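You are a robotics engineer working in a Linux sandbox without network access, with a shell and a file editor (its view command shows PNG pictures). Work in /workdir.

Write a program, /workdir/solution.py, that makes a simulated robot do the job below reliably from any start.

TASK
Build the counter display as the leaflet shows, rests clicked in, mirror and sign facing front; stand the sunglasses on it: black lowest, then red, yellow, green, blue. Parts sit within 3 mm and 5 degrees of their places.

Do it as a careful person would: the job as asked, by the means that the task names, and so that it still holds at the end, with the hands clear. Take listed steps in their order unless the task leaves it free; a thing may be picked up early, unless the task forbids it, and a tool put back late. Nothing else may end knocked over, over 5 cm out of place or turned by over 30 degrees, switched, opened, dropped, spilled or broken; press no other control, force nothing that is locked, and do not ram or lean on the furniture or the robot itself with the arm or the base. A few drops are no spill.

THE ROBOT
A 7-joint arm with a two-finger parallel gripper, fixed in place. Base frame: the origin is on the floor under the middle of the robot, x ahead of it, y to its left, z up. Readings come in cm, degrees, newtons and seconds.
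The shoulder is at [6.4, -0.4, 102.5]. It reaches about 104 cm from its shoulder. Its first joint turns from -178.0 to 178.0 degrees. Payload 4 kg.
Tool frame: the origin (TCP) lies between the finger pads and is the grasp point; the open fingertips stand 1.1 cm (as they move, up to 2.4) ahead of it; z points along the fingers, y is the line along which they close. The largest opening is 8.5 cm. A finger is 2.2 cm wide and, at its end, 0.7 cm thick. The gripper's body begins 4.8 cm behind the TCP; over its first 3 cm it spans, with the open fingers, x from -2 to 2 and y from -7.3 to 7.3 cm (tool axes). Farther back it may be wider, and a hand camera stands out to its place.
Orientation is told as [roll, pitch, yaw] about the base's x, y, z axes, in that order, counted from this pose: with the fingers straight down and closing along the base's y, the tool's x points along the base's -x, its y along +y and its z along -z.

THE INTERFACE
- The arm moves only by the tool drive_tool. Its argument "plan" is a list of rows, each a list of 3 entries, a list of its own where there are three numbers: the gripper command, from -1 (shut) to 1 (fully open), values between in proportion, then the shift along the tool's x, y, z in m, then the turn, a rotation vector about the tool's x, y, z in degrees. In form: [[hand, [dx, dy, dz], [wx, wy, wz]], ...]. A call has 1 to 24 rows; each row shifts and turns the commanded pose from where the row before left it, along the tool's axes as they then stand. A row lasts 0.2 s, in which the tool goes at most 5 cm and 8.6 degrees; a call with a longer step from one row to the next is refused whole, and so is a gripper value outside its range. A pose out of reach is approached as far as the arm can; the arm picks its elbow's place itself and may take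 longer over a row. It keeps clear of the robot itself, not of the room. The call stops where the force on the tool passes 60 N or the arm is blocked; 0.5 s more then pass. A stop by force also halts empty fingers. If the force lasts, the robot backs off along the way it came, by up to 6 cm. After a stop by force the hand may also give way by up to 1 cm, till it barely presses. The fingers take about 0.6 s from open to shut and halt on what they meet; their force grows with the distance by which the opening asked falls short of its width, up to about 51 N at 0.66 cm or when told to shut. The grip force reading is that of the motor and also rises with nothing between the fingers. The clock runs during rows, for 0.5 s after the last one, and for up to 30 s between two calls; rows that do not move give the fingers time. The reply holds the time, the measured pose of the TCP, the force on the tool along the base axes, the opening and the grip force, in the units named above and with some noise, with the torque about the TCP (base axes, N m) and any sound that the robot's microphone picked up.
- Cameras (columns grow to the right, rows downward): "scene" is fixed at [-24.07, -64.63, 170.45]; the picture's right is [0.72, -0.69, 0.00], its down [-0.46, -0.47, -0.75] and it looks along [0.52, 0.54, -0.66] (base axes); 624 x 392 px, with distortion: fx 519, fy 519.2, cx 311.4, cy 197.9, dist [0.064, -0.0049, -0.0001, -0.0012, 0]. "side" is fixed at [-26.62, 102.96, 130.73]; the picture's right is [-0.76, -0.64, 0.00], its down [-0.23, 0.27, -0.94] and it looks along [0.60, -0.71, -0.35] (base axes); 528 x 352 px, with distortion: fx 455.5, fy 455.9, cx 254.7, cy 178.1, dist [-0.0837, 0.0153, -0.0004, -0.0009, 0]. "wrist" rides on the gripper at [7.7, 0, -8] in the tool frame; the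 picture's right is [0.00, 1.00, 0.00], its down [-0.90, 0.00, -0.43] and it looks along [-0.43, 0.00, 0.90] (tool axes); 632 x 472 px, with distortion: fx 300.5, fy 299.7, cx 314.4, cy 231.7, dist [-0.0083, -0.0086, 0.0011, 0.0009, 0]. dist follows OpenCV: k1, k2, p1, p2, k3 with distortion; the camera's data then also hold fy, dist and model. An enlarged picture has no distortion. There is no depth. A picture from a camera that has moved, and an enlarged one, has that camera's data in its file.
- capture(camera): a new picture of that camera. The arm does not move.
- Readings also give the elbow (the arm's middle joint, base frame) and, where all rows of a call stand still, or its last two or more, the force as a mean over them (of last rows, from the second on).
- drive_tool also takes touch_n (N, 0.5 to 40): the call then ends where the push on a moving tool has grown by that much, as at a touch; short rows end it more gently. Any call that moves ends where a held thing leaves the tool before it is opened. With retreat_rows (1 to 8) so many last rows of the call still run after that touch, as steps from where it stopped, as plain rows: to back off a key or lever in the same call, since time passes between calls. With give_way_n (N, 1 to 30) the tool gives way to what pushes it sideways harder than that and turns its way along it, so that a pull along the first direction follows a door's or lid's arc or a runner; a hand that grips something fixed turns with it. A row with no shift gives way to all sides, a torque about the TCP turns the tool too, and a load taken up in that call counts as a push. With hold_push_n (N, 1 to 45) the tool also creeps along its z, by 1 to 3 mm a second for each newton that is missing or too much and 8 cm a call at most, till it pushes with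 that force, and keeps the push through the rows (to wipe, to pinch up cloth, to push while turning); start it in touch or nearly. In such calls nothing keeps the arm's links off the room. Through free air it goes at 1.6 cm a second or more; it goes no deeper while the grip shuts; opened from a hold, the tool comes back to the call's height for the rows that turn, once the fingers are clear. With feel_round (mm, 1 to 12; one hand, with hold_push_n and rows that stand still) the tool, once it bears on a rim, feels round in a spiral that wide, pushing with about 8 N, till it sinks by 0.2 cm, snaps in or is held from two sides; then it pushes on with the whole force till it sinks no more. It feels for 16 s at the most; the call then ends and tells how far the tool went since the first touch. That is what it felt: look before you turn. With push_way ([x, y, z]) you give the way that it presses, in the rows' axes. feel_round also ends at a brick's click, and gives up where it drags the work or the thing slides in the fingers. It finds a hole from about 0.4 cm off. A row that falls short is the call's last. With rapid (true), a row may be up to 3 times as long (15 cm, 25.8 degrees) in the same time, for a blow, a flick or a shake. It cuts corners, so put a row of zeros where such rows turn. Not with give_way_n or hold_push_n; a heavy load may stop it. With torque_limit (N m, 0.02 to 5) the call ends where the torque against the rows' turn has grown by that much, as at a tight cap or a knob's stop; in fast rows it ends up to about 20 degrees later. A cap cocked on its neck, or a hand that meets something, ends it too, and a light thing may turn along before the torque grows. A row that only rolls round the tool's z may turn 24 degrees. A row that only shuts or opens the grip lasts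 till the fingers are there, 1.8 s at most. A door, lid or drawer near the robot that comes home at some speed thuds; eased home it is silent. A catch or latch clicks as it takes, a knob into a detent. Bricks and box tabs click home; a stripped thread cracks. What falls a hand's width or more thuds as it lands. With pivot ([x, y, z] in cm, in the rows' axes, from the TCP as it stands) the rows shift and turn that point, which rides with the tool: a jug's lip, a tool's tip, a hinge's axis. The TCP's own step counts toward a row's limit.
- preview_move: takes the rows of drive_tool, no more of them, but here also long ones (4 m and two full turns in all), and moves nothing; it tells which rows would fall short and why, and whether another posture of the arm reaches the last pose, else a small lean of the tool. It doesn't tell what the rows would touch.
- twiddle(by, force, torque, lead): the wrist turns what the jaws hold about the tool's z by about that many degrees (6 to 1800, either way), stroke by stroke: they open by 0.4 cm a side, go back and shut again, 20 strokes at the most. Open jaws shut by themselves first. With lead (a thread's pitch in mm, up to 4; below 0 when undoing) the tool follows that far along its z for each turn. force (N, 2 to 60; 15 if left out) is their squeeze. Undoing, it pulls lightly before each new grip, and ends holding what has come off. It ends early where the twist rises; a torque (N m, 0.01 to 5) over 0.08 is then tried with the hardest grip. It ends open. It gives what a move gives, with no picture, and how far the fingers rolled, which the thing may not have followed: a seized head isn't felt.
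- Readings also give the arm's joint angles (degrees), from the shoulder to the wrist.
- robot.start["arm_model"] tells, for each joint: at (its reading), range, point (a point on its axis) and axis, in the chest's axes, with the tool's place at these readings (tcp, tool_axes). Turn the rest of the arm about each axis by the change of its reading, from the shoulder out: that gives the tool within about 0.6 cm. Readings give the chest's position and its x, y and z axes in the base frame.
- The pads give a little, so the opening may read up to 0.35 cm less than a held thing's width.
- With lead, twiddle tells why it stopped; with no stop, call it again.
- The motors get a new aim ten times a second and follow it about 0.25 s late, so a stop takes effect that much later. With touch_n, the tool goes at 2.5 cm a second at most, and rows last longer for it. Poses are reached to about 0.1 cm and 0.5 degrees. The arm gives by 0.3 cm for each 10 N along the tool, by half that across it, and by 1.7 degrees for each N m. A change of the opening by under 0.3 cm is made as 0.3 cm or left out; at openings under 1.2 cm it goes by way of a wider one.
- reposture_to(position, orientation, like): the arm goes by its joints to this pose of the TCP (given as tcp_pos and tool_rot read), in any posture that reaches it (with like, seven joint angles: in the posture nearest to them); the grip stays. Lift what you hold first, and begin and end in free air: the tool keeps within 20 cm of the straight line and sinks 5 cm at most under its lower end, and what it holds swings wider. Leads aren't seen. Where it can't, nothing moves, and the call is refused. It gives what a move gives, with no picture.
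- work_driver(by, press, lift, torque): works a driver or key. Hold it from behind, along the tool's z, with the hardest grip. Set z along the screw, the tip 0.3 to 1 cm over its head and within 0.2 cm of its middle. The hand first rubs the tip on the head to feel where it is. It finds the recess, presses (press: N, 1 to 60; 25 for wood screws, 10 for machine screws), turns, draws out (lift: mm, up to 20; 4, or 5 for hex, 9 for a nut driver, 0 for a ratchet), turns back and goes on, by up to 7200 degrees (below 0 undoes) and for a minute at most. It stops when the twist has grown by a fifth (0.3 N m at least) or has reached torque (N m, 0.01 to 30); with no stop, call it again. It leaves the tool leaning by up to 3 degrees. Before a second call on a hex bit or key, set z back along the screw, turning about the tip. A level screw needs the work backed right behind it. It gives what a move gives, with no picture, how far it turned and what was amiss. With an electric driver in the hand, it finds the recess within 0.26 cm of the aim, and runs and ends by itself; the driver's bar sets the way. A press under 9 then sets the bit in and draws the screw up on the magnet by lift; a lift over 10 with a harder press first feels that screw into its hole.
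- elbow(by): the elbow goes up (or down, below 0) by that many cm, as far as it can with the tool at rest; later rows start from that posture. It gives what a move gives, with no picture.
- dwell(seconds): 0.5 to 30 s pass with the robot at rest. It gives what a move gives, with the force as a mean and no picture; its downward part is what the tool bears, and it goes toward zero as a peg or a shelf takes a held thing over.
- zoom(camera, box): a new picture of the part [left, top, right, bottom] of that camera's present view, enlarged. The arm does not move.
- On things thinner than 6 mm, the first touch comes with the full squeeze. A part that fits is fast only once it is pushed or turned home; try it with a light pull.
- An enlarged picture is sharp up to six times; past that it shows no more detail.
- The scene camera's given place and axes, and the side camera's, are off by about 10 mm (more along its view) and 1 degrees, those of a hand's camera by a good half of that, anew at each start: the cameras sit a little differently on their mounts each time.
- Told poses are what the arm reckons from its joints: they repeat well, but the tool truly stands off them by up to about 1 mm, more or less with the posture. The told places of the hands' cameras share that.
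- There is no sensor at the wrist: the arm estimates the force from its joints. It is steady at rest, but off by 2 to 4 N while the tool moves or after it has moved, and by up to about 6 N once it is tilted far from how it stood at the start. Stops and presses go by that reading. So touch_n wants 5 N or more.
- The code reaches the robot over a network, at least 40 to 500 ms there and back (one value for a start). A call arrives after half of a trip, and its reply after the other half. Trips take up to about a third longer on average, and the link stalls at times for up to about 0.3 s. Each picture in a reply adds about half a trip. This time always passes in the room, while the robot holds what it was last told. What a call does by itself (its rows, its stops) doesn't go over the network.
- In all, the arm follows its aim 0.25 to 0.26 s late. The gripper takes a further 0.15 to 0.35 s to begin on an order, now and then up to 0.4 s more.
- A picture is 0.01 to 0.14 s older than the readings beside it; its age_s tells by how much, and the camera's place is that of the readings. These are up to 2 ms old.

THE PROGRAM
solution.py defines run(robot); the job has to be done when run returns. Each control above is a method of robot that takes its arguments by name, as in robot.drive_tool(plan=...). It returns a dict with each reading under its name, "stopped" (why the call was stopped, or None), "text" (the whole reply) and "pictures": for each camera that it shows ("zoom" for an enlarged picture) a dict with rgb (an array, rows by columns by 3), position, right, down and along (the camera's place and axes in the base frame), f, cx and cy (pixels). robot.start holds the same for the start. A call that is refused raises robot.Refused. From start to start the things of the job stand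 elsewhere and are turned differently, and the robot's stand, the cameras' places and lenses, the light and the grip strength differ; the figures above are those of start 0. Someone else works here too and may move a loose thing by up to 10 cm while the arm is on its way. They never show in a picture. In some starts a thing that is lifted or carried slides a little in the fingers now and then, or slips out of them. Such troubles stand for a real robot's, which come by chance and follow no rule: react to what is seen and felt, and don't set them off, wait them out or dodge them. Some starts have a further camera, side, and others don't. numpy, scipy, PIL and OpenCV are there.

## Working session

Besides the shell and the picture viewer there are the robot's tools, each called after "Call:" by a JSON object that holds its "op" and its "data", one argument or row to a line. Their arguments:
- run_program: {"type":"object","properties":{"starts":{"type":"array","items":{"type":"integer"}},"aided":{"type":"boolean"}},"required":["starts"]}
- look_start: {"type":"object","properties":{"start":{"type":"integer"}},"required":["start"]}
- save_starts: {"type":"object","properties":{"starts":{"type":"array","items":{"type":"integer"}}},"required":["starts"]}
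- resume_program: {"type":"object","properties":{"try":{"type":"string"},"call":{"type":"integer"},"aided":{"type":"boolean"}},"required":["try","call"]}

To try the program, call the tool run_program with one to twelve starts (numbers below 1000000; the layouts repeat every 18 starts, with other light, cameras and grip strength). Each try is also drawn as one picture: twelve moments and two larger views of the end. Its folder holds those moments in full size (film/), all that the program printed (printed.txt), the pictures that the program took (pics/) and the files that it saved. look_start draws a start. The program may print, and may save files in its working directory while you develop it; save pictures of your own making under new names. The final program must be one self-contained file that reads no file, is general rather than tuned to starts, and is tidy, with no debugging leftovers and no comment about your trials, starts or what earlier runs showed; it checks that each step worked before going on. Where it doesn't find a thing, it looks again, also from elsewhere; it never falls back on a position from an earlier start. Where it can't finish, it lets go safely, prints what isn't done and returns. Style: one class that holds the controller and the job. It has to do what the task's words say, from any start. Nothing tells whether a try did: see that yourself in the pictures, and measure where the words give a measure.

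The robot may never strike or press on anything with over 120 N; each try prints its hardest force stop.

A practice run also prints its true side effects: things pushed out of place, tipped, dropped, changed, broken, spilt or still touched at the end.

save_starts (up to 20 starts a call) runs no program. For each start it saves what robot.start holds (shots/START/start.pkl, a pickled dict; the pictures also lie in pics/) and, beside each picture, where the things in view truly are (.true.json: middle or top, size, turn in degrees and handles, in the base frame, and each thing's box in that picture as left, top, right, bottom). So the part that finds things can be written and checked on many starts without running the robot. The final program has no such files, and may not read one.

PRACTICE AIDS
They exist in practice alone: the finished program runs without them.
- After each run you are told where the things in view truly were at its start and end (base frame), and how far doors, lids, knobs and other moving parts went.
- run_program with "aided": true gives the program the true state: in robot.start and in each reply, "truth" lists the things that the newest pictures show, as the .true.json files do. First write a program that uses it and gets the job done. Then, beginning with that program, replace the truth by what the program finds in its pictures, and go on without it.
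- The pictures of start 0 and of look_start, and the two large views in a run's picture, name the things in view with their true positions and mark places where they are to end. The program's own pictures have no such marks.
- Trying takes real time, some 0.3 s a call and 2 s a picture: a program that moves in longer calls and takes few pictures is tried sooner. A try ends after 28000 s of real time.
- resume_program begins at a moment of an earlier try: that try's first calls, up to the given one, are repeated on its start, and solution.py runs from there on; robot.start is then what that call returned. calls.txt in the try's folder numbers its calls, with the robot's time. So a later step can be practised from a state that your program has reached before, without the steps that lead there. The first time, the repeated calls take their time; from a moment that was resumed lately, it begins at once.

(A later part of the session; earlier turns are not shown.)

```bash
cd /workdir && sed -n 290,550p src/e_job.py; cat dv.py ed.py lg.sh sh.py build.sh; ls runs
```

```text
    def stages(self, part):
        """Poses at which a part can be set down to be gripped anew."""
        poses = [home @ turn("z", flip) for home in self.free_homes(part)
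                 for flip in ((0, 180) if part.name == "rest" else (0,))]
        obstacles = grown(self.solids(part), 0.01)
        spots = [self.tray.pose @ shift(x, y, 0) for y in (29, 25, 33) for x in (-3, -9, 3)]
        for spot in spots if part.kind.stances else []:
            lying = [spot @ turn("z", yaw) @ stance for yaw in range(0, 360, 45) for stance in part.kind.stances]
            bodies = (shift(0, 0, 0.6) @ np.array(lying))[:, None] @ part.shape.solids
            free = clearance(bodies, obstacles) > 0.5
            if free.mean() > 0.7:
                return poses + list(itertools.compress(lying, free))
        return poses

    def plan(self, part, place, staged):
        """The first move of the cheapest way to bring a part to its place, or None."""
        known = part.kind
        own = np.array([grip.cost + 6 * sum(grip is other for other in part.failed) for grip in known.grips])
        taking, pick_tilts = self.access(part, part.pose, known.pick_tilts)
        stages = [None] + (self.stages(part) if staged else [])
        setting = [self.access(part, self.seat(place), known.place_tilts, True)]
        setting += [self.access(part, pose) for pose in stages[1:]]
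        costs = np.array([cost for cost, _ in setting])
        if part.name == "rest":
            costs[0] += [0 if grip.width == 1.2 and grip.pose[2, 2] < -0.8 else 25 for grip in known.grips]
        onward = np.r_[0, np.full(len(stages) - 1, np.inf)]
        for _ in range(2):
            hops = (own + costs[:, None] + costs).min(2) + 12 + onward
            onward[1:] = hops.min(1)[1:]
        totals = own + taking + costs + onward[:, None]
        stage, grip = np.unravel_index(np.argmin(totals), totals.shape)
        if not np.isfinite(totals[stage, grip]):
            return None
        return Record(part=part, grip=known.grips[grip], cost=totals[stage, grip], pick_tilt=pick_tilts[grip],
                      place_tilt=setting[stage][1][grip], stage=stages[stage], place=None if stage else place)

    def choose(self, place):
        """The best next move toward filling a place."""
        name, number = place
        parts = [self.built[place]] if place in self.built else [
            part for part in self.parts if part.name == name and part.place is None
            and part.pose is not None and part.colour in (None, GLASSES_ORDER[number])]
        for staged in (False, True):
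            moves = [move for move in (self.plan(part, place, staged) for part in parts) if move]
            best = min(moves, key=lambda move: move.cost, default=None)
            if best and (staged or best.cost < 25 or name != "rest"):
                return best
        return None

    # ------------------------------------------------------------------------ handling

    def pick(self, move):
        """Takes the part and draws it clear. Tells whether it is in the hand."""
        part, grip = move.part, move.grip
        hold = self.tool_for(part, grip, move.pick_tilt, False)
        expected = self.pose_of(part)
        self.opening = grip.width + part.kind.spread
        if not self.travel(self.eased(expected @ hold @ shift(0, 0, -5.5))):
            return False
        if not self.recognise([self.look_at(part, expected)], part, expected, 0.7):
            self.lose(part)
            return False
        if max(np.divide(difference(expected, self.pose_of(part)), (0.6, 5))) > 1:
            return False
        goal, free = self.pose_of(part) @ hold, self.force
        path = [self.eased(goal @ shift(0, 0, -back)) for back in (4.5, 2.5, 0)]
        if self.follow(path, pace=0.8, touch_n=10):
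            self.settle(goal)
        self.unload(free)
        if difference(self.tool, goal)[0] < 0.45:
            self.set_opening(0.0)
        if self.opening == 0 and abs(self.width - grip.width + 0.05) < 0.2 + 0.2 * grip.width:
            self.take_over(part, grip)
            if self.lift(part.kind.lift, pace=0.5, touch_n=14):
                return True
        part.failed.append(grip)
        self.let_go(part, grip)
        return False

    def take_over(self, part, grip):
        """Counts the part as held: flat between the pads, and along them where it was seen."""
        offset = untwist(inverse(self.tool) @ self.pose_of(part) @ grip.pose)
        self.held, part.pose = part, twist(offset * (1, 0, 1, 0, 1, 0)) @ inverse(grip.pose)
        self.built.pop(part.place, None)
        part.place = None

    def release(self, opening):
        part = self.held
        if part:
            pose, self.held = self.pose_of(part), None
            self.put(part, pose)
        self.set_opening(opening)

    def let_go(self, part, grip):
        """Opens the fingers and draws them off the part."""
        self.release(grip.width + 1.1)
        self.follow([self.eased(self.aim @ shift(0, 0, -back)) for back in (2.5, 5)], pace=0.8, touch_n=12)

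    def goal_of(self, move):
        return self.seat(move.place) if move.place else move.stage

    def carry_pose(self, move, height):
        """The tool's pose with the held part at this height over its goal."""
        tilt = about((0, 0, move.part.kind.nose), turn("y", -move.place_tilt))
        return shift(0, 0, height) @ self.goal_of(move) @ tilt @ inverse(move.part.pose)

    def height_left(self, move):
        return self.tool[2, 3] - self.carry_pose(move, 0)[2, 3]

    def line_up(self, move, heights):
        """Brings the held part over its goal, by sight of both. Tells whether it is still held."""
        part = move.part
        for height in heights:
            if not self.travel(self.eased(self.carry_pose(move, part.kind.entry + height))) and self.stopped:
                return False
            views = [self.look_at(part, self.pose_of(part), self.goal_of(move), margin=2 + height)]
            if move.place:
                self.track_display(views[0], self.hosts(move.place), part)
            views += self.far_views(part, self.pose_of(part), self.goal_of(move))
            if not self.track_held(views) and self.width < move.grip.width - 0.25:
                return False
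        return True

    def lower(self, move):
        """Lowers the part until it bears on something. Gives the force in free air."""
        entry = move.part.kind.entry
        self.follow([self.carry_pose(move, entry + 0.5)], pace=0.6)
        self.settle(self.carry_pose(move, entry + 0.5))
        free = self.force
        self.follow([self.carry_pose(move, -0.25)], pace=0.3, touch_n=7)
        if self.height_left(move) > move.part.kind.caught:
            self.run_rows([self.aim] * 3, hold_push_n=9, feel_round=3.5,
                          push_way=(-self.aim[2, :3]).tolist())
        return free

    def press(self, free, limit):
        """Presses down, harder and harder, until something clicks."""
        for _ in range(8):
            load = self.force[2] - free[2]
            if "snap" in self.heard or load > limit - 3:
                break
            self.lift(-min(0.6, (limit - load) / 24), pace=0.3)
        return "snap" in self.heard

    def set_upright(self, move):
        """Loosens the grip so that the part slides home, and pushes it upright if it went in tilted."""
        part, grip, tilt = move.part, move.grip, move.place_tilt
        contact = apply(self.pose_of(part), grip.contact)
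        push = apply(self.goal_of(move) @ shift(0.2), grip.contact) - contact
        self.release(grip.width + 0.85)
        if tilt > 3:
            self.follow([shift(*push[:2], 0) @ self.aim], pace=0.3, touch_n=8)
            self.follow([self.eased(shift(-0.3, 0, 2.3) @ self.aim)], pace=0.6)
        self.put(part, self.goal_of(move))

    def insert(self, move):
        """Sets the held part into its place or on its stage, and lets go of it."""
        part, grip = move.part, move.grip
        for attempt in range(4):
            if not self.line_up(move, (0.6,) if attempt else (2.2, 0.6)):
                self.lose(part)
                self.set_opening(3.0)
                return False
            self.heard = ""
            free = self.lower(move)
            if self.height_left(move) < part.kind.caught:
                break
            self.unload(free)
            if attempt < 3:
                self.lift(0.8, pace=0.5)
        if move.place and part.name == "rest":
            part.clicked = self.press(free, 42)
        self.unload(free)
        self.set_upright(move)
        self.let_go(part, grip)
        if move.place:
            self.built[move.place], part.place = part, move.place
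        return True

    def push_home(self, part):
        """Presses a rest that stands in its socket with the shut fingertips until it clicks."""
        tips = self.pose_of(part) @ shift(-0.5, 0, 1.9 + tip_ahead(0))
        self.opening = 0.0
        choices = [tips @ turn("z", heading) @ DOWN for heading in (180, 0)]
        goal = max(choices, key=lambda pose: self.gaps([shift(0, 0, 3) @ pose])[0])
        self.travel(shift(0, 0, 3) @ goal)
        self.heard, free = "", self.force
        self.follow([shift(0, 0, -0.3) @ goal], pace=0.4, touch_n=8)
        part.clicked = self.press(free, 54)
        self.unload(free)
        self.lift(4)

    def seated(self, place, views):
        """Tells whether the pictures show the part of this place in its seat."""
        part, seat = self.built[place], self.seat(place)
        finds = [self.sighting(views, part, shift(0, 0, rise) @ seat, (0.3, 0.3, 0.25, 2, 2, 2))
                 for rise in (0, 0.7 * part.kind.entry)]
        found = max(finds, key=lambda found: found.support)
        if found.support < 0.33:
            return False
        self.put(part, found.pose)
        middle = part.shape.edges.reshape(-1, 3).mean(0)
        distance = np.linalg.norm(apply(found.pose, middle) - apply(seat, middle))
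        limits = (0.45, 7) if part.name == "glasses" else (0.28, 3.5)
        if distance > limits[0] or difference(found.pose, seat)[1] > limits[1]:
            return False
        self.put(part, fit(views, [part.shape], seat, stiffness(part.kind.slack), self.solids(part), 0.3).pose)
        return True

    def check(self, place):
        """Looks at a part that has just been set in, and presses a rest that has not clicked."""
        part = self.built[place]
        if part.name == "rest" and not part.clicked:
            self.push_home(part)
        view = self.look_at(part, self.pose_of(part), margin=3)
        self.track_display(view, self.hosts(place), part)
        return self.seated(place, [view] + self.far_views(part, part.pose))

    # ------------------------------------------------------------------------ the job

    def fill(self, place):
        """Brings a part into a place, with as many tries as it takes, within reason."""
        searches = 0
        for _ in range(10):
            move = self.choose(place)
            if move is None:
                searches += 1
                if searches > 2:
                    break
                self.take_stock(self.overview())
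            elif self.pick(move) and self.insert(move) and move.place and self.check(place):
                return True
        return False

    def build(self):
        """Does the job. Gives what is left undone."""
        if not self.survey():
            return PLACES
        for index, place in enumerate(PLACES):
            if not self.fill(place):
                return PLACES[index:]
        return []

    def finish(self):
        """Draws the hand clear of the work."""
        self.release(max(self.opening, 3.0))
        self.lift(6)
        if self.tray.pose is not None:
            self.travel(self.eased(self.tray.pose @ shift(-8, 0, 38) @ turn("z", attitude(self.aim)[1]) @ DOWN))


def run(robot):
    builder = DisplayBuilder(robot)
    undone = builder.build()
    builder.finish()
    if undone:
        print("Not done:", ", ".join(f"{name} {number + 1}" for name, number in undone))
"""dev helpers"""
import pickle,sys,json,glob
exec(''.join(open('/workdir/src/'+f).read() for f in ('a_geo.py','b_parts.py','c_vis.py','d_ctl.py','e_job.py')))
np.set_printoptions(precision=2,suppress=True,linewidth=170)
MODELS={k:v.shape for k,v in KINDS.items()}
MID=[(50.1,7.5),(55,12.5),(50,2.5),(60,17.5),(50,12.5),(60,12.5),(60,22.5),(45,17.5),(60,7.5),(60,12.5),(55,12.5),(50,2.5),(50,2.5),(65,7.5),(50,12.5),(55,12.5),(60,12.5),(60,17.5)]
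def P6(T): return '[%.2f %.2f %.2f | %.1f %.1f %.1f]'%(*T[:3,3],*Rotation.from_matrix(T[:3,:3]).as_euler('xyz',degrees=True))
def sheet(ims,cols,scale=1,out='/workdir/v/a.png'):
    ims=[cv2.resize(i,(int(632*scale),int(472*scale)),interpolation=cv2.INTER_AREA) for i in ims]
    ims+=[ims[0]*0]*(-len(ims)%cols)
    cv2.imwrite(out,np.vstack([np.hstack(ims[i:i+cols]) for i in range(0,len(ims),cols)]))
def rdir(run): return glob.glob('/workdir/runs/%s'%run.replace('/','_start'))[0]
def restore(s,d):
    s.tray.pose,s.base.pose,s.room,s.opening=d['tray'],d['base'],d['room'],d['opening']
    for c in [s.wrist,*s.cameras.values()]:
        if c.name in d['cams']: c.mount,c.wood=d['cams'][c.name]
    s.built={}; s.held=None
    for p,(n,c,pose,place,h),k in zip(s.parts,d['parts'],d['clicked']):
        p.pose,p.place,p.clicked=pose,place,k
        if place: s.built[place]=p
        if h: s.held=p; p.pose=inverse(d['tool'])@pose
    return s
def builder(run,d):
    n=int(run.split('/')[1]); f=f'/workdir/shots/{n}/start.pkl'
    s=DisplayBuilder(Record(start=pickle.load(open(f if glob.glob(f) else '/workdir/shots/0/start.pkl','rb')))); s.tool=s.aim=d['tool']; s.width=d['width']
    return restore(s,d)
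def load(run,n,name=''):
    d=pickle.load(open(rdir(run)+'/v%03d%s.pkl'%(n,name),'rb')); m,w=d['cams'][d['name']]
    t=d['told']; p=dict(rgb=d['rgb'],position=t[:3,3],right=t[:3,0],down=t[:3,1],along=t[:3,2],f=d['f'],cx=d['centre'][0],cy=d['centre'][1])
    v=make_view(p,Record(mount=m,wood=w,name=d['name']),d['robot']); v.d=d; return v
def state(run,t): return builder(run,pickle.load(open(rdir(run)+'/s_%d.pkl'%t,'rb')))
def draw(v,s,things=None,im=None,col=(255,0,255)):
    im=v.rgb[:,:,::-1].copy() if im is None else im
    for t in things or s.things(s.tray):
        P,_=edge_samples(v,t.shape,s.pose_of(t),s.solids(),4)
        for q in project(v,apply(s.pose_of(t),P))[0]: cv2.circle(im,tuple(int(round(a*16)) for a in q),9,col,-1,cv2.LINE_AA,4)
    return im
def show(items,cols=3,scale=.75,over=False):
    ims=[]
    for run,n,name in items:
        v=load(run,n,name); im=draw(v,builder(run,v.d)) if over else v.rgb[:,:,::-1].copy()
        cv2.putText(im,'%s %d%s'%(run,n,name),(5,22),0,.7,(0,255,0),2); ims.append(im)
    sheet(ims,cols,scale)
def nominal(n):
    s=DisplayBuilder(Record(start=pickle.load(open(f'/workdir/shots/{n}/start.pkl','rb'))))
    K=shift(MID[n][0]+.25,MID[n][1],74.92); s.set_kit(K,K)
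    for p,i in zip([p for p in s.parts if p.name=='glasses'],(3,0,4,1,2)): p.pose=K@p.kind.homes[i]
    for i,p in enumerate(p for p in s.parts if p.name=='shelf'): p.pose=K@shift(-15.5+6*i,28,0)
    return s
def sub(f,a,b,n=1):
    f='/workdir/src/'+{'a':'a_geo','b':'b_parts','c':'c_vis','d':'d_ctl','e':'e_job'}[f]+'.py' if len(f)==1 else f
    s=open(f).read(); assert s.count(a)>=1,(f,a); open(f,'w').write(s.replace(a,b,n))
def between(f,a,b,new):
    f='/workdir/src/'+{'a':'a_geo','b':'b_parts','c':'c_vis','d':'d_ctl','e':'e_job'}[f]+'.py' if len(f)==1 else f
    s=open(f).read(); i=s.index(a); j=s.index(b,i+1); open(f,'w').write(s[:i]+new+s[j:])
#!/bin/bash
# lg.sh RUN START PATTERN [N]
grep -v "  stock" /workdir/runs/$1_start$2/log.txt | sed -n "/$3/,\$p" | cut -c1-${5:-200} | head -${4:-40}
# sh.py 018/3 5 6scene 018/4 7 [o]
import re
exec(open('/workdir/dv.py').read())
items=[]
for a in sys.argv[1:]:
    if '/' in a: run=a
    elif a!='o': m=re.match(r'(\d+)(\w*)',a); items.append((run,int(m[1]),m[2]))
c=min(len(items),3) if len(items)!=4 else 2
show(items,c,.75 if c==3 else .9,'o' in sys.argv)
#!/bin/bash
cd /workdir; cat src/a_geo.py src/b_parts.py src/c_vis.py src/d_ctl.py src/e_job.py "$@" > solution.py; python3 -c "import solution"
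002_start1
003_start0
004_start0
005_start0
006_start0
007_start0
008_start0
009_start0
010_start0
011_start0
012_start0
013_start14
014_start14
015_start0
016_start0
017_start0
017_start12
017_start3
```

```bash
cd /workdir && ./build.sh devhook.py; rm -f log.txt
```

```text
(no output)
```

Call:
{"op": "run_program", "data": {
  "starts": [0,1,2,4,8,13],
  "aided": true
}}

```text
start 0: the program ran to its end; ended at 890 s after 628 calls; force stops 0; side effects: none; picture: runs/018_start0/film.png
truly, at the start (base frame, cm): stepped side middle [50.1, 21.2, 84.3], turned -90.0 degrees; stepped side middle [50.1, -6.2, 84.3], turned -90.0 degrees; display shelf middle [34.8, 35.5, 75.6], turned -90.0 degrees; black display sunglasses middle [53.1, -17.7, 77.3], turned -90.0 degrees; display shelf middle [40.8, 35.5, 75.6], turned -90.0 degrees; red display sunglasses middle [35.1, -17.7, 77.3], turned -90.0 degrees; display shelf middle [46.8, 35.5, 75.6], turned -90.0 degrees; yellow display sunglasses middle [59.1, -17.7, 77.3], turned -90.0 degrees; display shelf middle [52.8, 35.5, 75.6], turned -90.0 degrees; green display sunglasses middle [41.1, -17.7, 77.3], turned -90.0 degrees; display shelf middle [58.8, 35.5, 75.6], turned -90.0 degrees; blue display sunglasses middle [47.1, -17.7, 77.3], turned -90.0 degrees; display mirror middle [64.8, -21.0, 80.5], turned -90.0 degrees; name sign middle [64.8, 35.5, 76.7], turned -90.0 degrees; nose rest middle [35.3, -30.5, 77.6], turned -90.0 degrees; nose rest middle [41.3, -30.5, 77.6], turned -90.0 degrees
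truly, at the end (base frame, cm): stepped side middle [51.5, 15.7, 84.7], turned -91.0 degrees; stepped side middle [51.3, -0.7, 84.7], turned -91.0 degrees; display shelf middle [45.6, 7.6, 81.6], turned -91.0 degrees; black display sunglasses middle [53.2, -17.7, 77.3], turned -90.0 degrees; display shelf middle [40.7, 7.6, 78.8], turned -91.0 degrees; red display sunglasses middle [35.2, -17.7, 77.3], turned -90.0 degrees; display shelf middle [55.2, 7.5, 87.2], turned -90.0 degrees; yellow display sunglasses middle [59.2, -17.7, 77.3], turned -90.0 degrees; display shelf middle [60.0, 7.4, 90.0], turned -90.0 degrees; green display sunglasses middle [41.2, -17.7, 77.3], turned -90.0 degrees; display shelf middle [50.4, 7.5, 84.4], turned -91.0 degrees; blue display sunglasses middle [47.2, -17.7, 77.3], turned -90.0 degrees; display mirror middle [63.4, 7.3, 95.8], turned -91.0 degrees; name sign middle [37.2, 7.7, 77.1], turned -91.0 degrees; nose rest middle [40.6, 7.6, 80.8], turned -90.0 degrees; nose rest middle [45.5, 7.6, 83.6], turned -91.0 degrees
Not done: mirror 1, glasses 1, glasses 2, glasses 3, glasses 4, glasses 5
notes ['retry mirror t555', 'unseated mirror 0 t577', 'unseated mirror 0 t600', 'retry mirror t636', 'unseated mirror 0 t659', 'unseated mirror 0 t684', 'unseated mirror 0 t707', 'unseated mirror 0 t746', 'unseated mirror 0 t776', 'unseated mirror 0 t802', 'retry mirror t839', 'unseated mirror 0 t855', 'unseated mirror 0 t884'] real 1998

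start 1: the program ran to its end; ended at 519 s after 296 calls; force stops 0; side effects: none; picture: runs/018_start1/film.png
truly, at the start (base frame, cm): stepped side middle [55.1, 26.2, 84.3], turned -90.0 degrees; stepped side middle [55.1, -1.2, 84.3], turned -90.0 degrees; display shelf middle [39.8, 40.5, 75.6], turned -90.0 degrees; black display sunglasses middle [58.1, -12.7, 77.3], turned -90.0 degrees; display shelf middle [45.8, 40.5, 75.6], turned -90.0 degrees; red display sunglasses middle [40.1, -12.7, 77.3], turned -90.0 degrees; display shelf middle [51.8, 40.5, 75.6], turned -90.0 degrees; yellow display sunglasses middle [64.1, -12.7, 77.3], turned -90.0 degrees; display shelf middle [57.8, 40.5, 75.6], turned -90.0 degrees; green display sunglasses middle [46.1, -12.7, 77.3], turned -90.0 degrees; display shelf middle [65.1, 43.6, 75.6], turned 93.0 degrees; blue display sunglasses middle [52.1, -12.7, 77.3], turned -90.0 degrees; display mirror middle [69.8, -16.0, 80.5], turned -90.0 degrees; name sign middle [69.8, 40.5, 76.7], turned -90.0 degrees; nose rest middle [40.3, -25.5, 77.6], turned -90.0 degrees; nose rest middle [46.3, -25.5, 77.6], turned -90.0 degrees
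truly, at the end (base frame, cm): stepped side middle [56.2, 21.2, 84.7], turned -91.0 degrees; stepped side middle [55.9, 4.7, 84.7], turned -91.0 degrees; display shelf middle [50.3, 13.1, 81.7], turned -91.0 degrees; black display sunglasses middle [58.2, -12.7, 77.3], turned -90.0 degrees; display shelf middle [45.5, 13.1, 78.9], turned -91.0 degrees; red display sunglasses middle [40.2, -12.7, 77.3], turned -90.0 degrees; display shelf middle [55.1, 13.1, 85.4], turned -91.0 degrees; yellow display sunglasses middle [64.2, -12.7, 77.3], turned -90.0 degrees; display shelf middle [55.1, 12.4, 81.4], turned -91.0 degrees; green display sunglasses middle [46.2, -12.7, 77.3], turned -90.0 degrees; display shelf middle [59.9, 12.9, 87.3], turned -91.0 degrees; blue display sunglasses middle [52.2, -12.7, 77.3], turned -90.0 degrees; display mirror middle [69.8, -16.0, 80.5], turned -90.0 degrees; name sign middle [69.8, 40.5, 76.7], turned -90.0 degrees; nose rest middle [40.3, -25.5, 77.6], turned -90.0 degrees; nose rest middle [46.3, -25.5, 77.6], turned -90.0 degrees
Not done: shelf 5, rest 1, rest 2, rest 3, rest 4, rest 5, sign 1, mirror 1, glasses 1, glasses 2, glasses 3, glasses 4, glasses 5
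notes ['nopick shelf t195', 'nopick shelf t202', 'unseated shelf 2 t236', 'nopick shelf t250', 'nopick shelf t267', 'nopick shelf t284', 'nopick shelf t292', 'retry shelf t331', 'retry shelf t358', 'retry shelf t384', 'retry shelf t411', 'nomove shelf 4 t457', 'nomove shelf 4 t481', 'nomove shelf 4 t513'] real 1331

start 2: the program ran to its end; ended at 359 s after 216 calls; force stops 0; side effects: none; picture: runs/018_start2/film.png
truly, at the start (base frame, cm): stepped side middle [50.1, 16.2, 84.3], turned -90.0 degrees; stepped side middle [50.1, -11.2, 84.3], turned -90.0 degrees; display shelf middle [34.8, 30.5, 75.6], turned -90.0 degrees; black display sunglasses middle [53.1, -22.7, 77.3], turned -90.0 degrees; display shelf middle [40.8, 30.5, 75.6], turned -90.0 degrees; red display sunglasses middle [35.1, -22.7, 77.3], turned -90.0 degrees; display shelf middle [46.8, 30.5, 75.6], turned -90.0 degrees; yellow display sunglasses middle [59.1, -22.7, 77.3], turned -90.0 degrees; display shelf middle [52.8, 30.5, 75.6], turned -90.0 degrees; green display sunglasses middle [41.1, -22.7, 77.3], turned -90.0 degrees; display shelf middle [58.8, 30.5, 75.6], turned -90.0 degrees; blue display sunglasses middle [47.1, -22.7, 77.3], turned -90.0 degrees; display mirror middle [64.8, -26.0, 80.5], turned -90.0 degrees; name sign middle [64.8, 30.5, 76.7], turned -90.0 degrees; nose rest middle [35.3, -35.5, 77.6], turned -90.0 degrees; nose rest middle [41.3, -35.5, 77.6], turned -90.0 degrees
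truly, at the end (base frame, cm): stepped side middle [51.1, 10.7, 84.7], turned -90.0 degrees; stepped side middle [51.1, -5.7, 84.7], turned -90.0 degrees; display shelf middle [45.3, 2.5, 81.6], turned -90.0 degrees; black display sunglasses middle [53.2, -22.7, 77.3], turned -90.0 degrees; display shelf middle [42.5, 33.4, 76.4], turned -98.0 degrees; red display sunglasses middle [35.2, -22.7, 77.3], turned -90.0 degrees; display shelf middle [40.5, 2.5, 78.8], turned -90.0 degrees; yellow display sunglasses middle [59.2, -22.7, 77.3], turned -90.0 degrees; display shelf middle [54.9, 2.5, 87.2], turned -90.0 degrees; green display sunglasses middle [41.2, -22.7, 77.3], turned -90.0 degrees; display shelf middle [50.2, 2.5, 84.4], turned -90.0 degrees; blue display sunglasses middle [47.2, -22.7, 77.3], turned -90.0 degrees; display mirror middle [64.8, -26.0, 80.5], turned -90.0 degrees; name sign middle [64.8, 30.5, 76.7], turned -90.0 degrees; nose rest middle [35.3, -35.5, 77.6], turned -90.0 degrees; nose rest middle [41.3, -35.5, 77.6], turned -90.0 degrees
Not done: shelf 5, rest 1, rest 2, rest 3, rest 4, rest 5, sign 1, mirror 1, glasses 1, glasses 2, glasses 3, glasses 4, glasses 5
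notes ['nopick shelf t153', 'nopick shelf t160', 'nopick shelf t162', 'nomove shelf 4 t291', 'nomove shelf 4 t320', 'nomove shelf 4 t353'] real 542

start 4: the program ran to its end; ended at 964 s after 678 calls; force stops 0; side effects: none; picture: runs/018_start4/film.png
truly, at the start (base frame, cm): stepped side middle [50.1, 26.2, 84.3], turned -90.0 degrees; stepped side middle [50.1, -1.2, 84.3], turned -90.0 degrees; display shelf middle [34.8, 40.5, 75.6], turned -90.0 degrees; black display sunglasses middle [53.1, -12.7, 77.3], turned -90.0 degrees; display shelf middle [40.8, 40.5, 75.6], turned -90.0 degrees; red display sunglasses middle [35.1, -12.7, 77.3], turned -90.0 degrees; display shelf middle [46.8, 40.5, 75.6], turned -90.0 degrees; yellow display sunglasses middle [59.1, -12.7, 77.3], turned -90.0 degrees; display shelf middle [52.8, 40.5, 75.6], turned -90.0 degrees; green display sunglasses middle [41.1, -12.7, 77.3], turned -90.0 degrees; display shelf middle [58.8, 40.5, 75.6], turned -90.0 degrees; blue display sunglasses middle [47.1, -12.7, 77.3], turned -90.0 degrees; display mirror middle [64.8, -16.0, 80.5], turned -90.0 degrees; name sign middle [64.8, 40.5, 76.7], turned -90.0 degrees; nose rest middle [35.3, -25.5, 77.6], turned -90.0 degrees; nose rest middle [41.3, -25.5, 77.6], turned -90.0 degrees
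truly, at the end (base frame, cm): stepped side middle [51.1, 20.7, 84.7], turned -89.0 degrees; stepped side middle [51.3, 4.3, 84.7], turned -89.0 degrees; display shelf middle [50.2, 12.5, 84.4], turned -89.0 degrees; black display sunglasses middle [53.2, -12.7, 77.3], turned -90.0 degrees; display shelf middle [40.6, 12.3, 78.8], turned -89.0 degrees; red display sunglasses middle [35.2, -12.7, 77.3], turned -90.0 degrees; display shelf middle [45.4, 12.4, 81.6], turned -89.0 degrees; yellow display sunglasses middle [59.2, -12.7, 77.3], turned -90.0 degrees; display shelf middle [59.8, 12.6, 90.0], turned -89.0 degrees; green display sunglasses middle [41.2, -12.7, 77.3], turned -90.0 degrees; display shelf middle [55.0, 12.5, 87.2], turned -89.0 degrees; blue display sunglasses middle [47.2, -12.7, 77.3], turned -90.0 degrees; display mirror middle [63.2, 12.6, 95.8], turned -89.0 degrees; name sign middle [37.1, 12.2, 77.1], turned -89.0 degrees; nose rest middle [40.5, 12.3, 80.8], turned -89.0 degrees; nose rest middle [45.3, 12.4, 83.6], turned -89.0 degrees
Not done: mirror 1, glasses 1, glasses 2, glasses 3, glasses 4, glasses 5
notes ['nopick shelf t168', 'unseated mirror 0 t588', 'unseated mirror 0 t633', 'retry mirror t667', 'retry mirror t695', 'unseated mirror 0 t716', 'unseated mirror 0 t747', 'retry mirror t771', 'unseated mirror 0 t790', 'unseated mirror 0 t834', 'retry mirror t870', 'unseated mirror 0 t884', 'unseated mirror 0 t908', 'unseated mirror 0 t931'] real 2048

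start 8: the program ran to its end; ended at 288 s after 207 calls; force stops 0; side effects: none; picture: runs/018_start8/film.png
truly, at the start (base frame, cm): stepped side middle [60.1, 21.2, 84.3], turned -90.0 degrees; stepped side middle [60.1, -6.2, 84.3], turned -90.0 degrees; display shelf middle [41.9, 34.1, 75.3], turned -89.0 degrees; black display sunglasses middle [63.1, -17.7, 77.3], turned -90.0 degrees; display shelf middle [49.6, 32.8, 75.6], turned 79.0 degrees; red display sunglasses middle [45.1, -17.7, 77.3], turned -90.0 degrees; display shelf middle [56.8, 35.5, 75.6], turned -90.0 degrees; yellow display sunglasses middle [69.1, -17.7, 77.3], turned -90.0 degrees; display shelf middle [62.8, 35.5, 75.6], turned -90.0 degrees; green display sunglasses middle [51.1, -17.7, 77.3], turned -90.0 degrees; display shelf middle [68.8, 35.5, 75.6], turned -90.0 degrees; blue display sunglasses middle [57.1, -17.7, 77.3], turned -90.0 degrees; display mirror middle [74.8, -21.0, 80.5], turned -90.0 degrees; name sign middle [74.8, 35.5, 76.7], turned -90.0 degrees; nose rest middle [45.3, -30.5, 77.6], turned -90.0 degrees; nose rest middle [51.3, -30.5, 77.6], turned -90.0 degrees
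truly, at the end (base frame, cm): stepped side middle [61.1, 15.7, 84.7], turned -90.0 degrees; stepped side middle [61.1, -0.7, 84.7], turned -90.0 degrees; display shelf middle [41.9, 34.1, 75.3], turned -89.0 degrees; black display sunglasses middle [63.2, -17.7, 77.3], turned -90.0 degrees; display shelf middle [50.6, 7.5, 78.8], turned -90.0 degrees; red display sunglasses middle [45.2, -17.7, 77.3], turned -90.0 degrees; display shelf middle [60.1, 7.5, 84.4], turned -90.0 degrees; yellow display sunglasses middle [69.2, -17.7, 77.3], turned -90.0 degrees; display shelf middle [55.3, 7.5, 81.6], turned -90.0 degrees; green display sunglasses middle [51.2, -17.7, 77.3], turned -90.0 degrees; display shelf middle [64.9, 7.5, 87.2], turned -90.0 degrees; blue display sunglasses middle [57.2, -17.7, 77.3], turned -90.0 degrees; display mirror middle [74.8, -21.0, 80.5], turned -90.0 degrees; name sign middle [74.8, 35.5, 76.7], turned -90.0 degrees; nose rest middle [45.3, -30.5, 77.6], turned -90.0 degrees; nose rest middle [51.3, -30.5, 77.6], turned -90.0 degrees
Not done: shelf 5, rest 1, rest 2, rest 3, rest 4, rest 5, sign 1, mirror 1, glasses 1, glasses 2, glasses 3, glasses 4, glasses 5
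notes ['nomove shelf 4 t230', 'nomove shelf 4 t254', 'nomove shelf 4 t283'] real 472

start 13: the program ran to its end; ended at 409 s after 226 calls; force stops 0; side effects: none; picture: runs/018_start13/film.png
truly, at the start (base frame, cm): stepped side middle [65.1, 21.2, 84.3], turned -90.0 degrees; stepped side middle [65.1, -6.2, 84.3], turned -90.0 degrees; display shelf middle [49.8, 35.5, 75.6], turned -90.0 degrees; black display sunglasses middle [68.1, -17.7, 77.3], turned -90.0 degrees; display shelf middle [55.8, 35.5, 75.6], turned -90.0 degrees; red display sunglasses middle [50.1, -17.7, 77.3], turned -90.0 degrees; display shelf middle [60.9, 32.3, 75.6], turned -87.0 degrees; yellow display sunglasses middle [74.1, -17.7, 77.3], turned -90.0 degrees; display shelf middle [67.8, 35.5, 75.6], turned -90.0 degrees; green display sunglasses middle [56.1, -17.7, 77.3], turned -90.0 degrees; display shelf middle [73.8, 35.5, 75.6], turned -90.0 degrees; blue display sunglasses middle [62.1, -17.7, 77.3], turned -90.0 degrees; display mirror middle [79.8, -21.0, 80.5], turned -90.0 degrees; name sign middle [79.8, 35.5, 76.7], turned -90.0 degrees; nose rest middle [50.3, -30.5, 77.6], turned -90.0 degrees; nose rest middle [56.3, -30.5, 77.6], turned -90.0 degrees
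truly, at the end (base frame, cm): stepped side middle [66.1, 15.7, 84.7], turned -90.0 degrees; stepped side middle [66.2, -0.7, 84.7], turned -90.0 degrees; display shelf middle [53.2, 36.7, 75.6], turned -88.0 degrees; black display sunglasses middle [68.2, -17.7, 77.3], turned -90.0 degrees; display shelf middle [56.6, 35.4, 75.6], turned -87.0 degrees; red display sunglasses middle [50.2, -17.7, 77.3], turned -90.0 degrees; display shelf middle [60.4, 7.5, 81.6], turned -90.0 degrees; yellow display sunglasses middle [74.2, -17.7, 77.3], turned -90.0 degrees; display shelf middle [55.6, 7.5, 78.8], turned -90.0 degrees; green display sunglasses middle [56.2, -17.7, 77.3], turned -90.0 degrees; display shelf middle [73.8, 35.5, 75.6], turned -90.0 degrees; blue display sunglasses middle [62.2, -17.7, 77.3], turned -90.0 degrees; display mirror middle [79.8, -21.0, 80.5], turned -90.0 degrees; name sign middle [79.8, 35.5, 76.7], turned -90.0 degrees; nose rest middle [50.3, -30.5, 77.6], turned -90.0 degrees; nose rest middle [56.3, -30.5, 77.6], turned -90.0 degrees
Not done: shelf 3, shelf 4, shelf 5, rest 1, rest 2, rest 3, rest 4, rest 5, sign 1, mirror 1, glasses 1, glasses 2, glasses 3, glasses 4, glasses 5
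notes ['nopick shelf t123', 'nopick shelf t164', 'nopick shelf t211', 'nopick shelf t234', 'nopick shelf t256', 'nopick shelf t272', 'nopick shelf t294', 'nopick shelf t314', 'nopick shelf t336', 'nopick shelf t357', 'nopick shelf t379', 'nopick shelf t402'] real 919
```

```bash
cd /workdir; ./lg.sh 018 0 "MOVE.*mirror" 75 190
```

```text
MOVE t512 c363 mirror 0 from [14.60 -28.47 0.09 | 0.0 -0.2 0.0] grip 0.3 [ 0.   -3.   10.25] dir [ 0.  0. -1.] cam [-0. -1.  0.] tilts 0 0 cost 0.8 
   v60 t518 c365 q [-15  51  20  51 -16  80 -60] w 2.32
   seen True 0.76 144 [0.04 0.06 0.01 | -0.0 -0.2 -0.2] TRUE[-0.13 -0.17 -0.04] y-90 t0
   picked True w 0.29 F [ 0.2  0.6 -1.5]
   v61 t530 c372 q [ 12  40  20  44 -13  99 -88] w 0.29
   disp True 0.62 879 [-0.08 0.05 0.00 | 0.0 0.0 -0.4] TRUE[-0.08 -0.17 -0.16] y-91 t0 TRUE[ 0.02 -0.18 -0.2 ] y-91 t0
   far scene 0.69 673 [-0.08 -0.11 -0.  ]
   far side 0.56 585 [-0.06 -0.1  -0.03]
   held True 0.70 0.71 336 [0.09 -0.02 0.04 | 0.1 -0.1 -0.0] slid [0.06 -0.06 0.07 | 0.1 -0.0 0.0] TRUE[-0.01 -0.15 -0.02] y-90 t0
   v62 t532 c376 q [ 13  38  20  48 -12  95 -89] w 0.29
   disp True 0.62 966 [0.01 -0.00 0.00 | 0.0 0.0 -0.0] TRUE[-0.09 -0.18 -0.17] y-91 t0 TRUE[ 0.03 -0.17 -0.2 ] y-91 t0
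   far scene 0.69 713 [-0.08 -0.12 -0.01]
   far side 0.57 598 [-0.07 -0.11 -0.03]
   held True 0.71 0.71 352 [0.06 -0.00 0.02 | 0.1 -0.1 -0.1] slid [0.04 -0.02 0.04 | -0.0 -0.0 -0.0] TRUE[-0.07 -0.15 -0.03] y-91 t0
   lowered left 1.81 F [2.  3.5 9.9] lat [-0.08 -0.12]
   v63 t559 c388 q [ 13  39  20  47 -12  96 -89] w 0.29
   disp True 0.64 953 [-0.04 -0.04 -0.02 | 0.0 0.0 -0.1] TRUE[-0.06 -0.15 -0.15] y-91 t0 TRUE[-0.01 -0.12 -0.18] y-91 t0
   far scene 0.69 715 [-0.07 -0.1  -0.02]
   far side 0.57 588 [-0.06 -0.12 -0.03]
   held True 0.69 0.72 375 [-0.04 -0.39 -0.08 | -2.0 0.1 0.2] slid [-0.07 -0.42 -0.04 | -2.5 0.3 0.1] TRUE[-0.08 -0.05 -0.13] y-91 t3
   ! t571.6 [63.43, 4.59, 102.33] [0.0, 0.0, 1.7] w 0.29 ['stopped in row 4: it sank and bears again, or is held from two sides; the c']
   lowered left -0.39 F [-1.2  0.3  1.4] lat [0.23 0.02]
   v64 t577 c398 q [ 11  39  20  46 -13  97 -88] w 1.48
   disp True 0.65 1068 [0.03 0.03 -0.01 | 0.0 0.0 0.1] TRUE[-0.   -0.14 -0.14] y-91 t0 TRUE[ 0.03 -0.14 -0.17] y-91 t0
   far scene 0.71 760 [-0.07 -0.11 -0.02]
   far side 0.59 640 [-0.07 -0.09 -0.03]
   seated False 0.70 465 [0.04 0.06 -0.38 | 0.3 -0.0 0.0] 0.35 465 [0.03 0.05 2.35 | 0.2 0.2 0.0] TRUE[-0.02 -0.14 -0.07] y-91 t0
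MOVE t577 c400 mirror 0 from [13.11 -0.02 15.43 | 0.3 -0.0 -0.8] grip 0.3 [ 0.   -3.   10.25] dir [ 0.  0. -1.] cam [-0. -1.  0.] tilts 0 0 cost 0.8 
   v65 t579 c402 q [ 12  39  20  46 -13  97 -88] w 2.29
   seen True 0.71 187 [-0.09 0.01 -0.01 | -0.1 0.5 0.1] TRUE[ 0.02 -0.15 -0.07] y-91 t0
   picked True w 0.29 F [ 0.9  0.3 -2. ]
   v66 t587 c407 q [ 12  39  20  45 -12  98 -89] w 0.29
   disp True 0.64 864 [-0.00 0.00 -0.01 | 0.0 0.0 0.0] TRUE[-0.   -0.16 -0.13] y-91 t0 TRUE[ 0.03 -0.16 -0.16] y-91 t0
   far scene 0.70 680 [-0.08 -0.08 -0.01]
   far side 0.56 587 [-0.07 -0.07 -0.04]
   held True 0.71 0.71 334 [0.12 -0.02 0.02 | 0.0 -0.2 -0.0] slid [0.11 -0.04 0.04 | -0.1 -0.2 -0.0] TRUE[-0.06 -0.09 -0.07] y-91 t0
   v67 t589 c411 q [ 12  39  20  48 -12  95 -88] w 0.29
   disp True 0.64 977 [-0.00 -0.01 0.00 | 0.0 0.0 0.0] TRUE[ 0.01 -0.15 -0.13] y-91 t0 TRUE[ 0.03 -0.15 -0.16] y-91 t0
   far scene 0.69 715 [-0.08 -0.08 -0.01]
   far side 0.57 598 [-0.07 -0.08 -0.03]
   held True 0.71 0.71 359 [-0.02 -0.02 0.02 | 0.0 0.2 -0.0] slid [-0.03 -0.03 0.04 | -0.1 0.2 0.0] TRUE[-0.11 -0.11 -0.06] y-91 t0
   lowered left -0.36 F [-0.3  0.   1. ] lat [ 0.04 -0.02]
   v68 t600 c419 q [ 12  38  20  48 -12  95 -88] w 1.48
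   disp True 0.66 1056 [0.01 -0.00 -0.00 | 0.0 0.0 -0.0] TRUE[-0.02 -0.13 -0.13] y-91 t0 TRUE[ 0.02 -0.14 -0.16] y-91 t0
   far scene 0.71 766 [-0.07 -0.1  -0.02]
   far side 0.58 634 [-0.08 -0.08 -0.03]
   seated False 0.66 471 [0.04 0.06 -0.38 | 0.2 -0.1 -0.1] 0.38 501 [0.05 -0.03 2.29 | -0.4 -0.2 -0.0] TRUE[-0.04 -0.15 -0.06] y-91 t0
MOVE t600 c421 mirror 0 from [13.13 -0.01 15.42 | 0.2 -0.1 -0.9] grip 0.3 [ 0.   -3.   10.25] dir [ 0.  0. -1.] cam [-0. -1.  0.] tilts 0 0 cost 0.8 
   v69 t602 c423 q [ 12  38  20  46 -12  96 -88] w 2.29
   seen True 0.73 189 [-0.01 0.00 -0.00 | -0.1 0.0 0.3] TRUE[-0.03 -0.16 -0.06] y-91 t0
   picked True w 0.29 F [ 0.9 -1.  -2.2]
   v70 t610 c429 q [ 12  39  20  44 -12  98 -89] w 0.29
   disp True 0.65 870 [-0.01 0.01 -0.00 | 0.0 0.0 -0.0] TRUE[-0.02 -0.16 -0.12] y-91 t0 TRUE[ 0.03 -0.17 -0.16] y-91 t0
   far scene 0.69 679 [-0.08 -0.08 -0.01]
   far side 0.57 589 [-0.08 -0.07 -0.04]
   held True 0.71 0.71 337 [0.08 0.00 0.02 | 0.1 -0.1 0.0] slid [0.07 -0.00 0.03 | 0.1 -0.1 0.0] TRUE[-0.11 -0.12 -0.04] y-91 t0
   v71 t612 c433 q [ 12  39  20  48 -12  95 -89] w 0.29
   disp True 0.64 975 [-0.02 -0.02 0.02 | 0.0 0.0 0.0] TRUE[ 0.   -0.15 -0.14] y-91 t0 TRUE[ 0.05 -0.15 -0.18] y-91 t0
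   far scene 0.69 713 [-0.09 -0.09 -0.02]
   far side 0.56 601 [-0.07 -0.08 -0.04]
   held True 0.72 0.72 363 [-0.00 -0.00 -0.00 | -0.0 0.1 -0.0] slid [-0.00 -0.00 -0.00 | 0.0 0.1 -0.0] TRUE[-0.1  -0.13 -0.08] y-91 t0
   lowered left 1.78 F [ 3.8 -1.3  6.3] lat [-0.11  0.15]
   v72 t639 c444 q [ 12  39  20  47 -12  96 -89] w 0.29
   disp True 0.64 958 [-0.04 -0.04 0.01 | 0.0 0.0 0.0] TRUE[-0.04 -0.1  -0.15] y-91 t0 TRUE[-0.   -0.1  -0.18] y-91 t0
   far scene 0.70 711 [-0.06 -0.09 -0.  ]
   far side 0.57 590 [-0.05 -0.11 -0.03]
   held True 0.69 0.70 360 [0.04 0.06 0.03 | 0.4 -0.2 -0.0] slid [0.02 0.05 0.04 | 0.4 -0.1 0.0] TRUE[-0.08 -0.05 -0.08] y-91 t0
   ! t652.9 [63.5, 4.64, 102.28] [1.9, 1.5, 1.3] w 0.29 ['stopped in row 4: it sank and bears again, or is held from two sides; the c']
   lowered left -0.40 F [1.  1.6 1. ] lat [0.29 0.11]
   v73 t659 c453 q [ 11  40  19  44 -13  98 -89] w 1.48
   disp True 0.65 1047 [0.08 0.02 -0.00 | 0.0 0.0 0.0] TRUE[-0.03 -0.09 -0.14] y-91 t0 TRUE[ 0.02 -0.12 -0.18] y-91 t0
   far scene 0.71 756 [-0.06 -0.12 -0.01]
   far side 0.57 642 [-0.08 -0.1  -0.03]
   seated False 0.68 469 [-0.00 0.01 -0.38 | 0.4 -0.0 0.2] 0.36 500 [-0.04 -0.06 2.32 | -0.1 0.7 0.4] TRUE[-0.1  -0.04 -0.08] y-91 t0
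MOVE t659 c455 mirror 0 from [13.09 -0.10 15.44 | 0.4 -0.0 -0.7] grip 0.3 [ 0.   -3.   10.25] dir [ 0.  0. -1.] cam [-0. -1.  0.] tilts 0 0 cost 0.8 
```

```bash
cd /workdir && grep -h "lowered\|sank\|felt" runs/018_start0/log.txt runs/018_start4/log.txt | cut -c1-130 | tail -62 | awk '{print substr($0,1,110)}' | grep -v "^$" | head -70
```

```text
   lowered left -0.02 F [-1.1  0.2  4.7] lat [-0.02 -0.08]
   lowered left -0.00 F [-1.6 -1.   4.8] lat [0.01 0.04]
   lowered left -0.03 F [1.3 0.1 4.5] lat [ 0.03 -0.07]
   lowered left -0.05 F [-2.1 -1.1  4.7] lat [0.03 0.05]
   lowered left 0.19 F [ 3.7 -3.6  8.8] lat [-0.11 -0.  ]
   lowered left 0.19 F [-1.  -0.2  2.1] lat [0.03 0.05]
   lowered left 0.18 F [ 0.1 -0.5  7.5] lat [-0.01  0.1 ]
   lowered left 0.17 F [-2.1 -0.6  0.7] lat [0.02 0.01]
   lowered left 0.18 F [ 0.5 -0.6  2.3] lat [0.05 0.  ]
   lowered left -0.21 F [-4.7 -7.   7.3] lat [0.03 0.04]
   lowered left 1.81 F [2.  3.5 9.9] lat [-0.08 -0.12]
   ! t571.6 [63.43, 4.59, 102.33] [0.0, 0.0, 1.7] w 0.29 ['stopped in row 4: it sank and bears again, or is he
   lowered left -0.39 F [-1.2  0.3  1.4] lat [0.23 0.02]
   lowered left -0.36 F [-0.3  0.   1. ] lat [ 0.04 -0.02]
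   lowered left 1.78 F [ 3.8 -1.3  6.3] lat [-0.11  0.15]
   ! t652.9 [63.5, 4.64, 102.28] [1.9, 1.5, 1.3] w 0.29 ['stopped in row 4: it sank and bears again, or is hel
   lowered left -0.40 F [1.  1.6 1. ] lat [0.29 0.11]
   lowered left -0.23 F [0.6 0.  0.4] lat [ 0.06 -0.04]
   lowered left -0.20 F [1.4 0.  1.4] lat [-0.    0.04]
   ! t740.9 [63.28, 4.47, 102.25] [1.6, 1.1, 0.9] w 0.29 ['stopped in row 4: it sank and bears again, or is he
   lowered left -0.40 F [0.2 0.9 0.8] lat [ 0.05 -0.01]
   ! t771.0 [63.46, 4.57, 102.28] [2.4, -0.4, 1.1] w 0.29 ['stopped in row 4: it sank and bears again, or is h
   lowered left -0.37 F [ 0.5 -1.6 -0.2] lat [0.21 0.05]
   lowered left -0.29 F [ 1.2 -2.2  1. ] lat [ 0.01 -0.12]
   lowered left 1.83 F [2.1 2.2 7.7] lat [-0.12 -0.04]
   lowered left -0.29 F [ 0.  -0.6  2. ] lat [0.   0.02]
   ! t877.8 [63.48, 4.45, 102.24] [0.2, 0.8, 0.4] w 0.29 ['stopped in row 4: it sank and bears again, or is he
   lowered left -0.37 F [-1.3  0.1 -0.4] lat [ 0.25 -0.07]
   lowered left 0.03 F [ 4.3 -2.   6.6] lat [-0.09  0.04]
   lowered left 0.00 F [0.8 0.6 1.8] lat [-0.07  0.  ]
   lowered left -0.04 F [-2.7 -1.2  1.4] lat [-0.01 -0.06]
   lowered left 0.02 F [-2.  -1.4  3.1] lat [0.06 0.01]
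   lowered left -0.05 F [ 2.5 -0.4  2.4] lat [0.01 0.01]
   lowered left 0.00 F [1.4 0.2 5.6] lat [-0.01  0.06]
   lowered left 0.02 F [-1.1 -0.4  2.2] lat [0.07 0.06]
   lowered left 0.14 F [ 0.1 -1.5  2.5] lat [-0.05 -0.01]
   lowered left 0.19 F [-0.5  1.1 -0.9] lat [ 0.06 -0.05]
   lowered left 0.18 F [ 3.1 -0.5  6.8] lat [ 0.16 -0.13]
   lowered left 0.19 F [-0.5 -1.8  2.9] lat [0.05 0.04]
   lowered left -0.00 F [-1.6 -1.3  3.5] lat [-0.01  0.07]
   lowered left 0.18 F [0.4 1.6 5.7] lat [0.04 0.02]
   lowered left -0.04 F [-2.  -0.3  4.6] lat [0.   0.05]
   ! t582.4 [62.97, 9.6, 102.25] [1.0, -2.5, 0.3] w 0.29 ['stopped in row 4: it sank and bears again, or is he
   lowered left -0.33 F [ 1.4 -0.6  1.4] lat [-0.25 -0.  ]
   lowered left -0.36 F [-3.1 -1.4  7.5] lat [0.12 0.18]
   lowered left 0.85 F [ 1.  -0.6  6.2] lat [-0.16  0.27]
   lowered left 1.24 F [-1.1  0.5  6.5] lat [ 0.29 -0.69]
   ! t710.7 [63.36, 9.7, 102.09] [-0.3, -0.3, -0.1] w 0.29 ['stopped in row 4: it sank and bears again, or is 
   lowered left -0.30 F [-0.1  0.8  0. ] lat [0.22 0.01]
   ! t741.8 [63.34, 9.64, 102.12] [0.4, -0.4, 1.2] w 0.29 ['stopped in row 4: it sank and bears again, or is h
   lowered left -0.34 F [ 0.4 -0.3  2.5] lat [0.15 0.01]
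   ! t771.1 [63.43, 9.27, 103.98] [-1.0, -2.4, -0.1] w 0.29 ['stopped in row 4: it sank and bears again, or is
   lowered left 1.48 F [ 0.  -1.3 -0.8] lat [ 0.23 -0.26]
   ! t784.8 [63.37, 9.57, 102.14] [-0.2, -1.1, -0.5] w 0.29 ['stopped in row 4: it sank and bears again, or is
   lowered left -0.35 F [-0.4 -0.9  0.7] lat [ 0.21 -0.03]
   lowered left -0.34 F [-2.7 -2.3  7.3] lat [0.14 0.15]
   ! t869.5 [63.37, 9.67, 103.38] [-0.6, -0.2, 0.7] w 0.29 ['stopped in row 4: it sank and bears again, or is 
   lowered left 0.86 F [-1.   1.6  1.1] lat [0.15 0.03]
   lowered left -0.25 F [-1.4  0.5  1.3] lat [ 0.01 -0.01]
   lowered left -0.20 F [ 0.1 -1.2  0.5] lat [ 0.04 -0.05]
   lowered left -0.27 F [-1.  -0.6 -0.5] lat [-0.   -0.05]
   lowered left -0.23 F [-0.2 -1.3  1.3] lat [ 0.01 -0.03]
```

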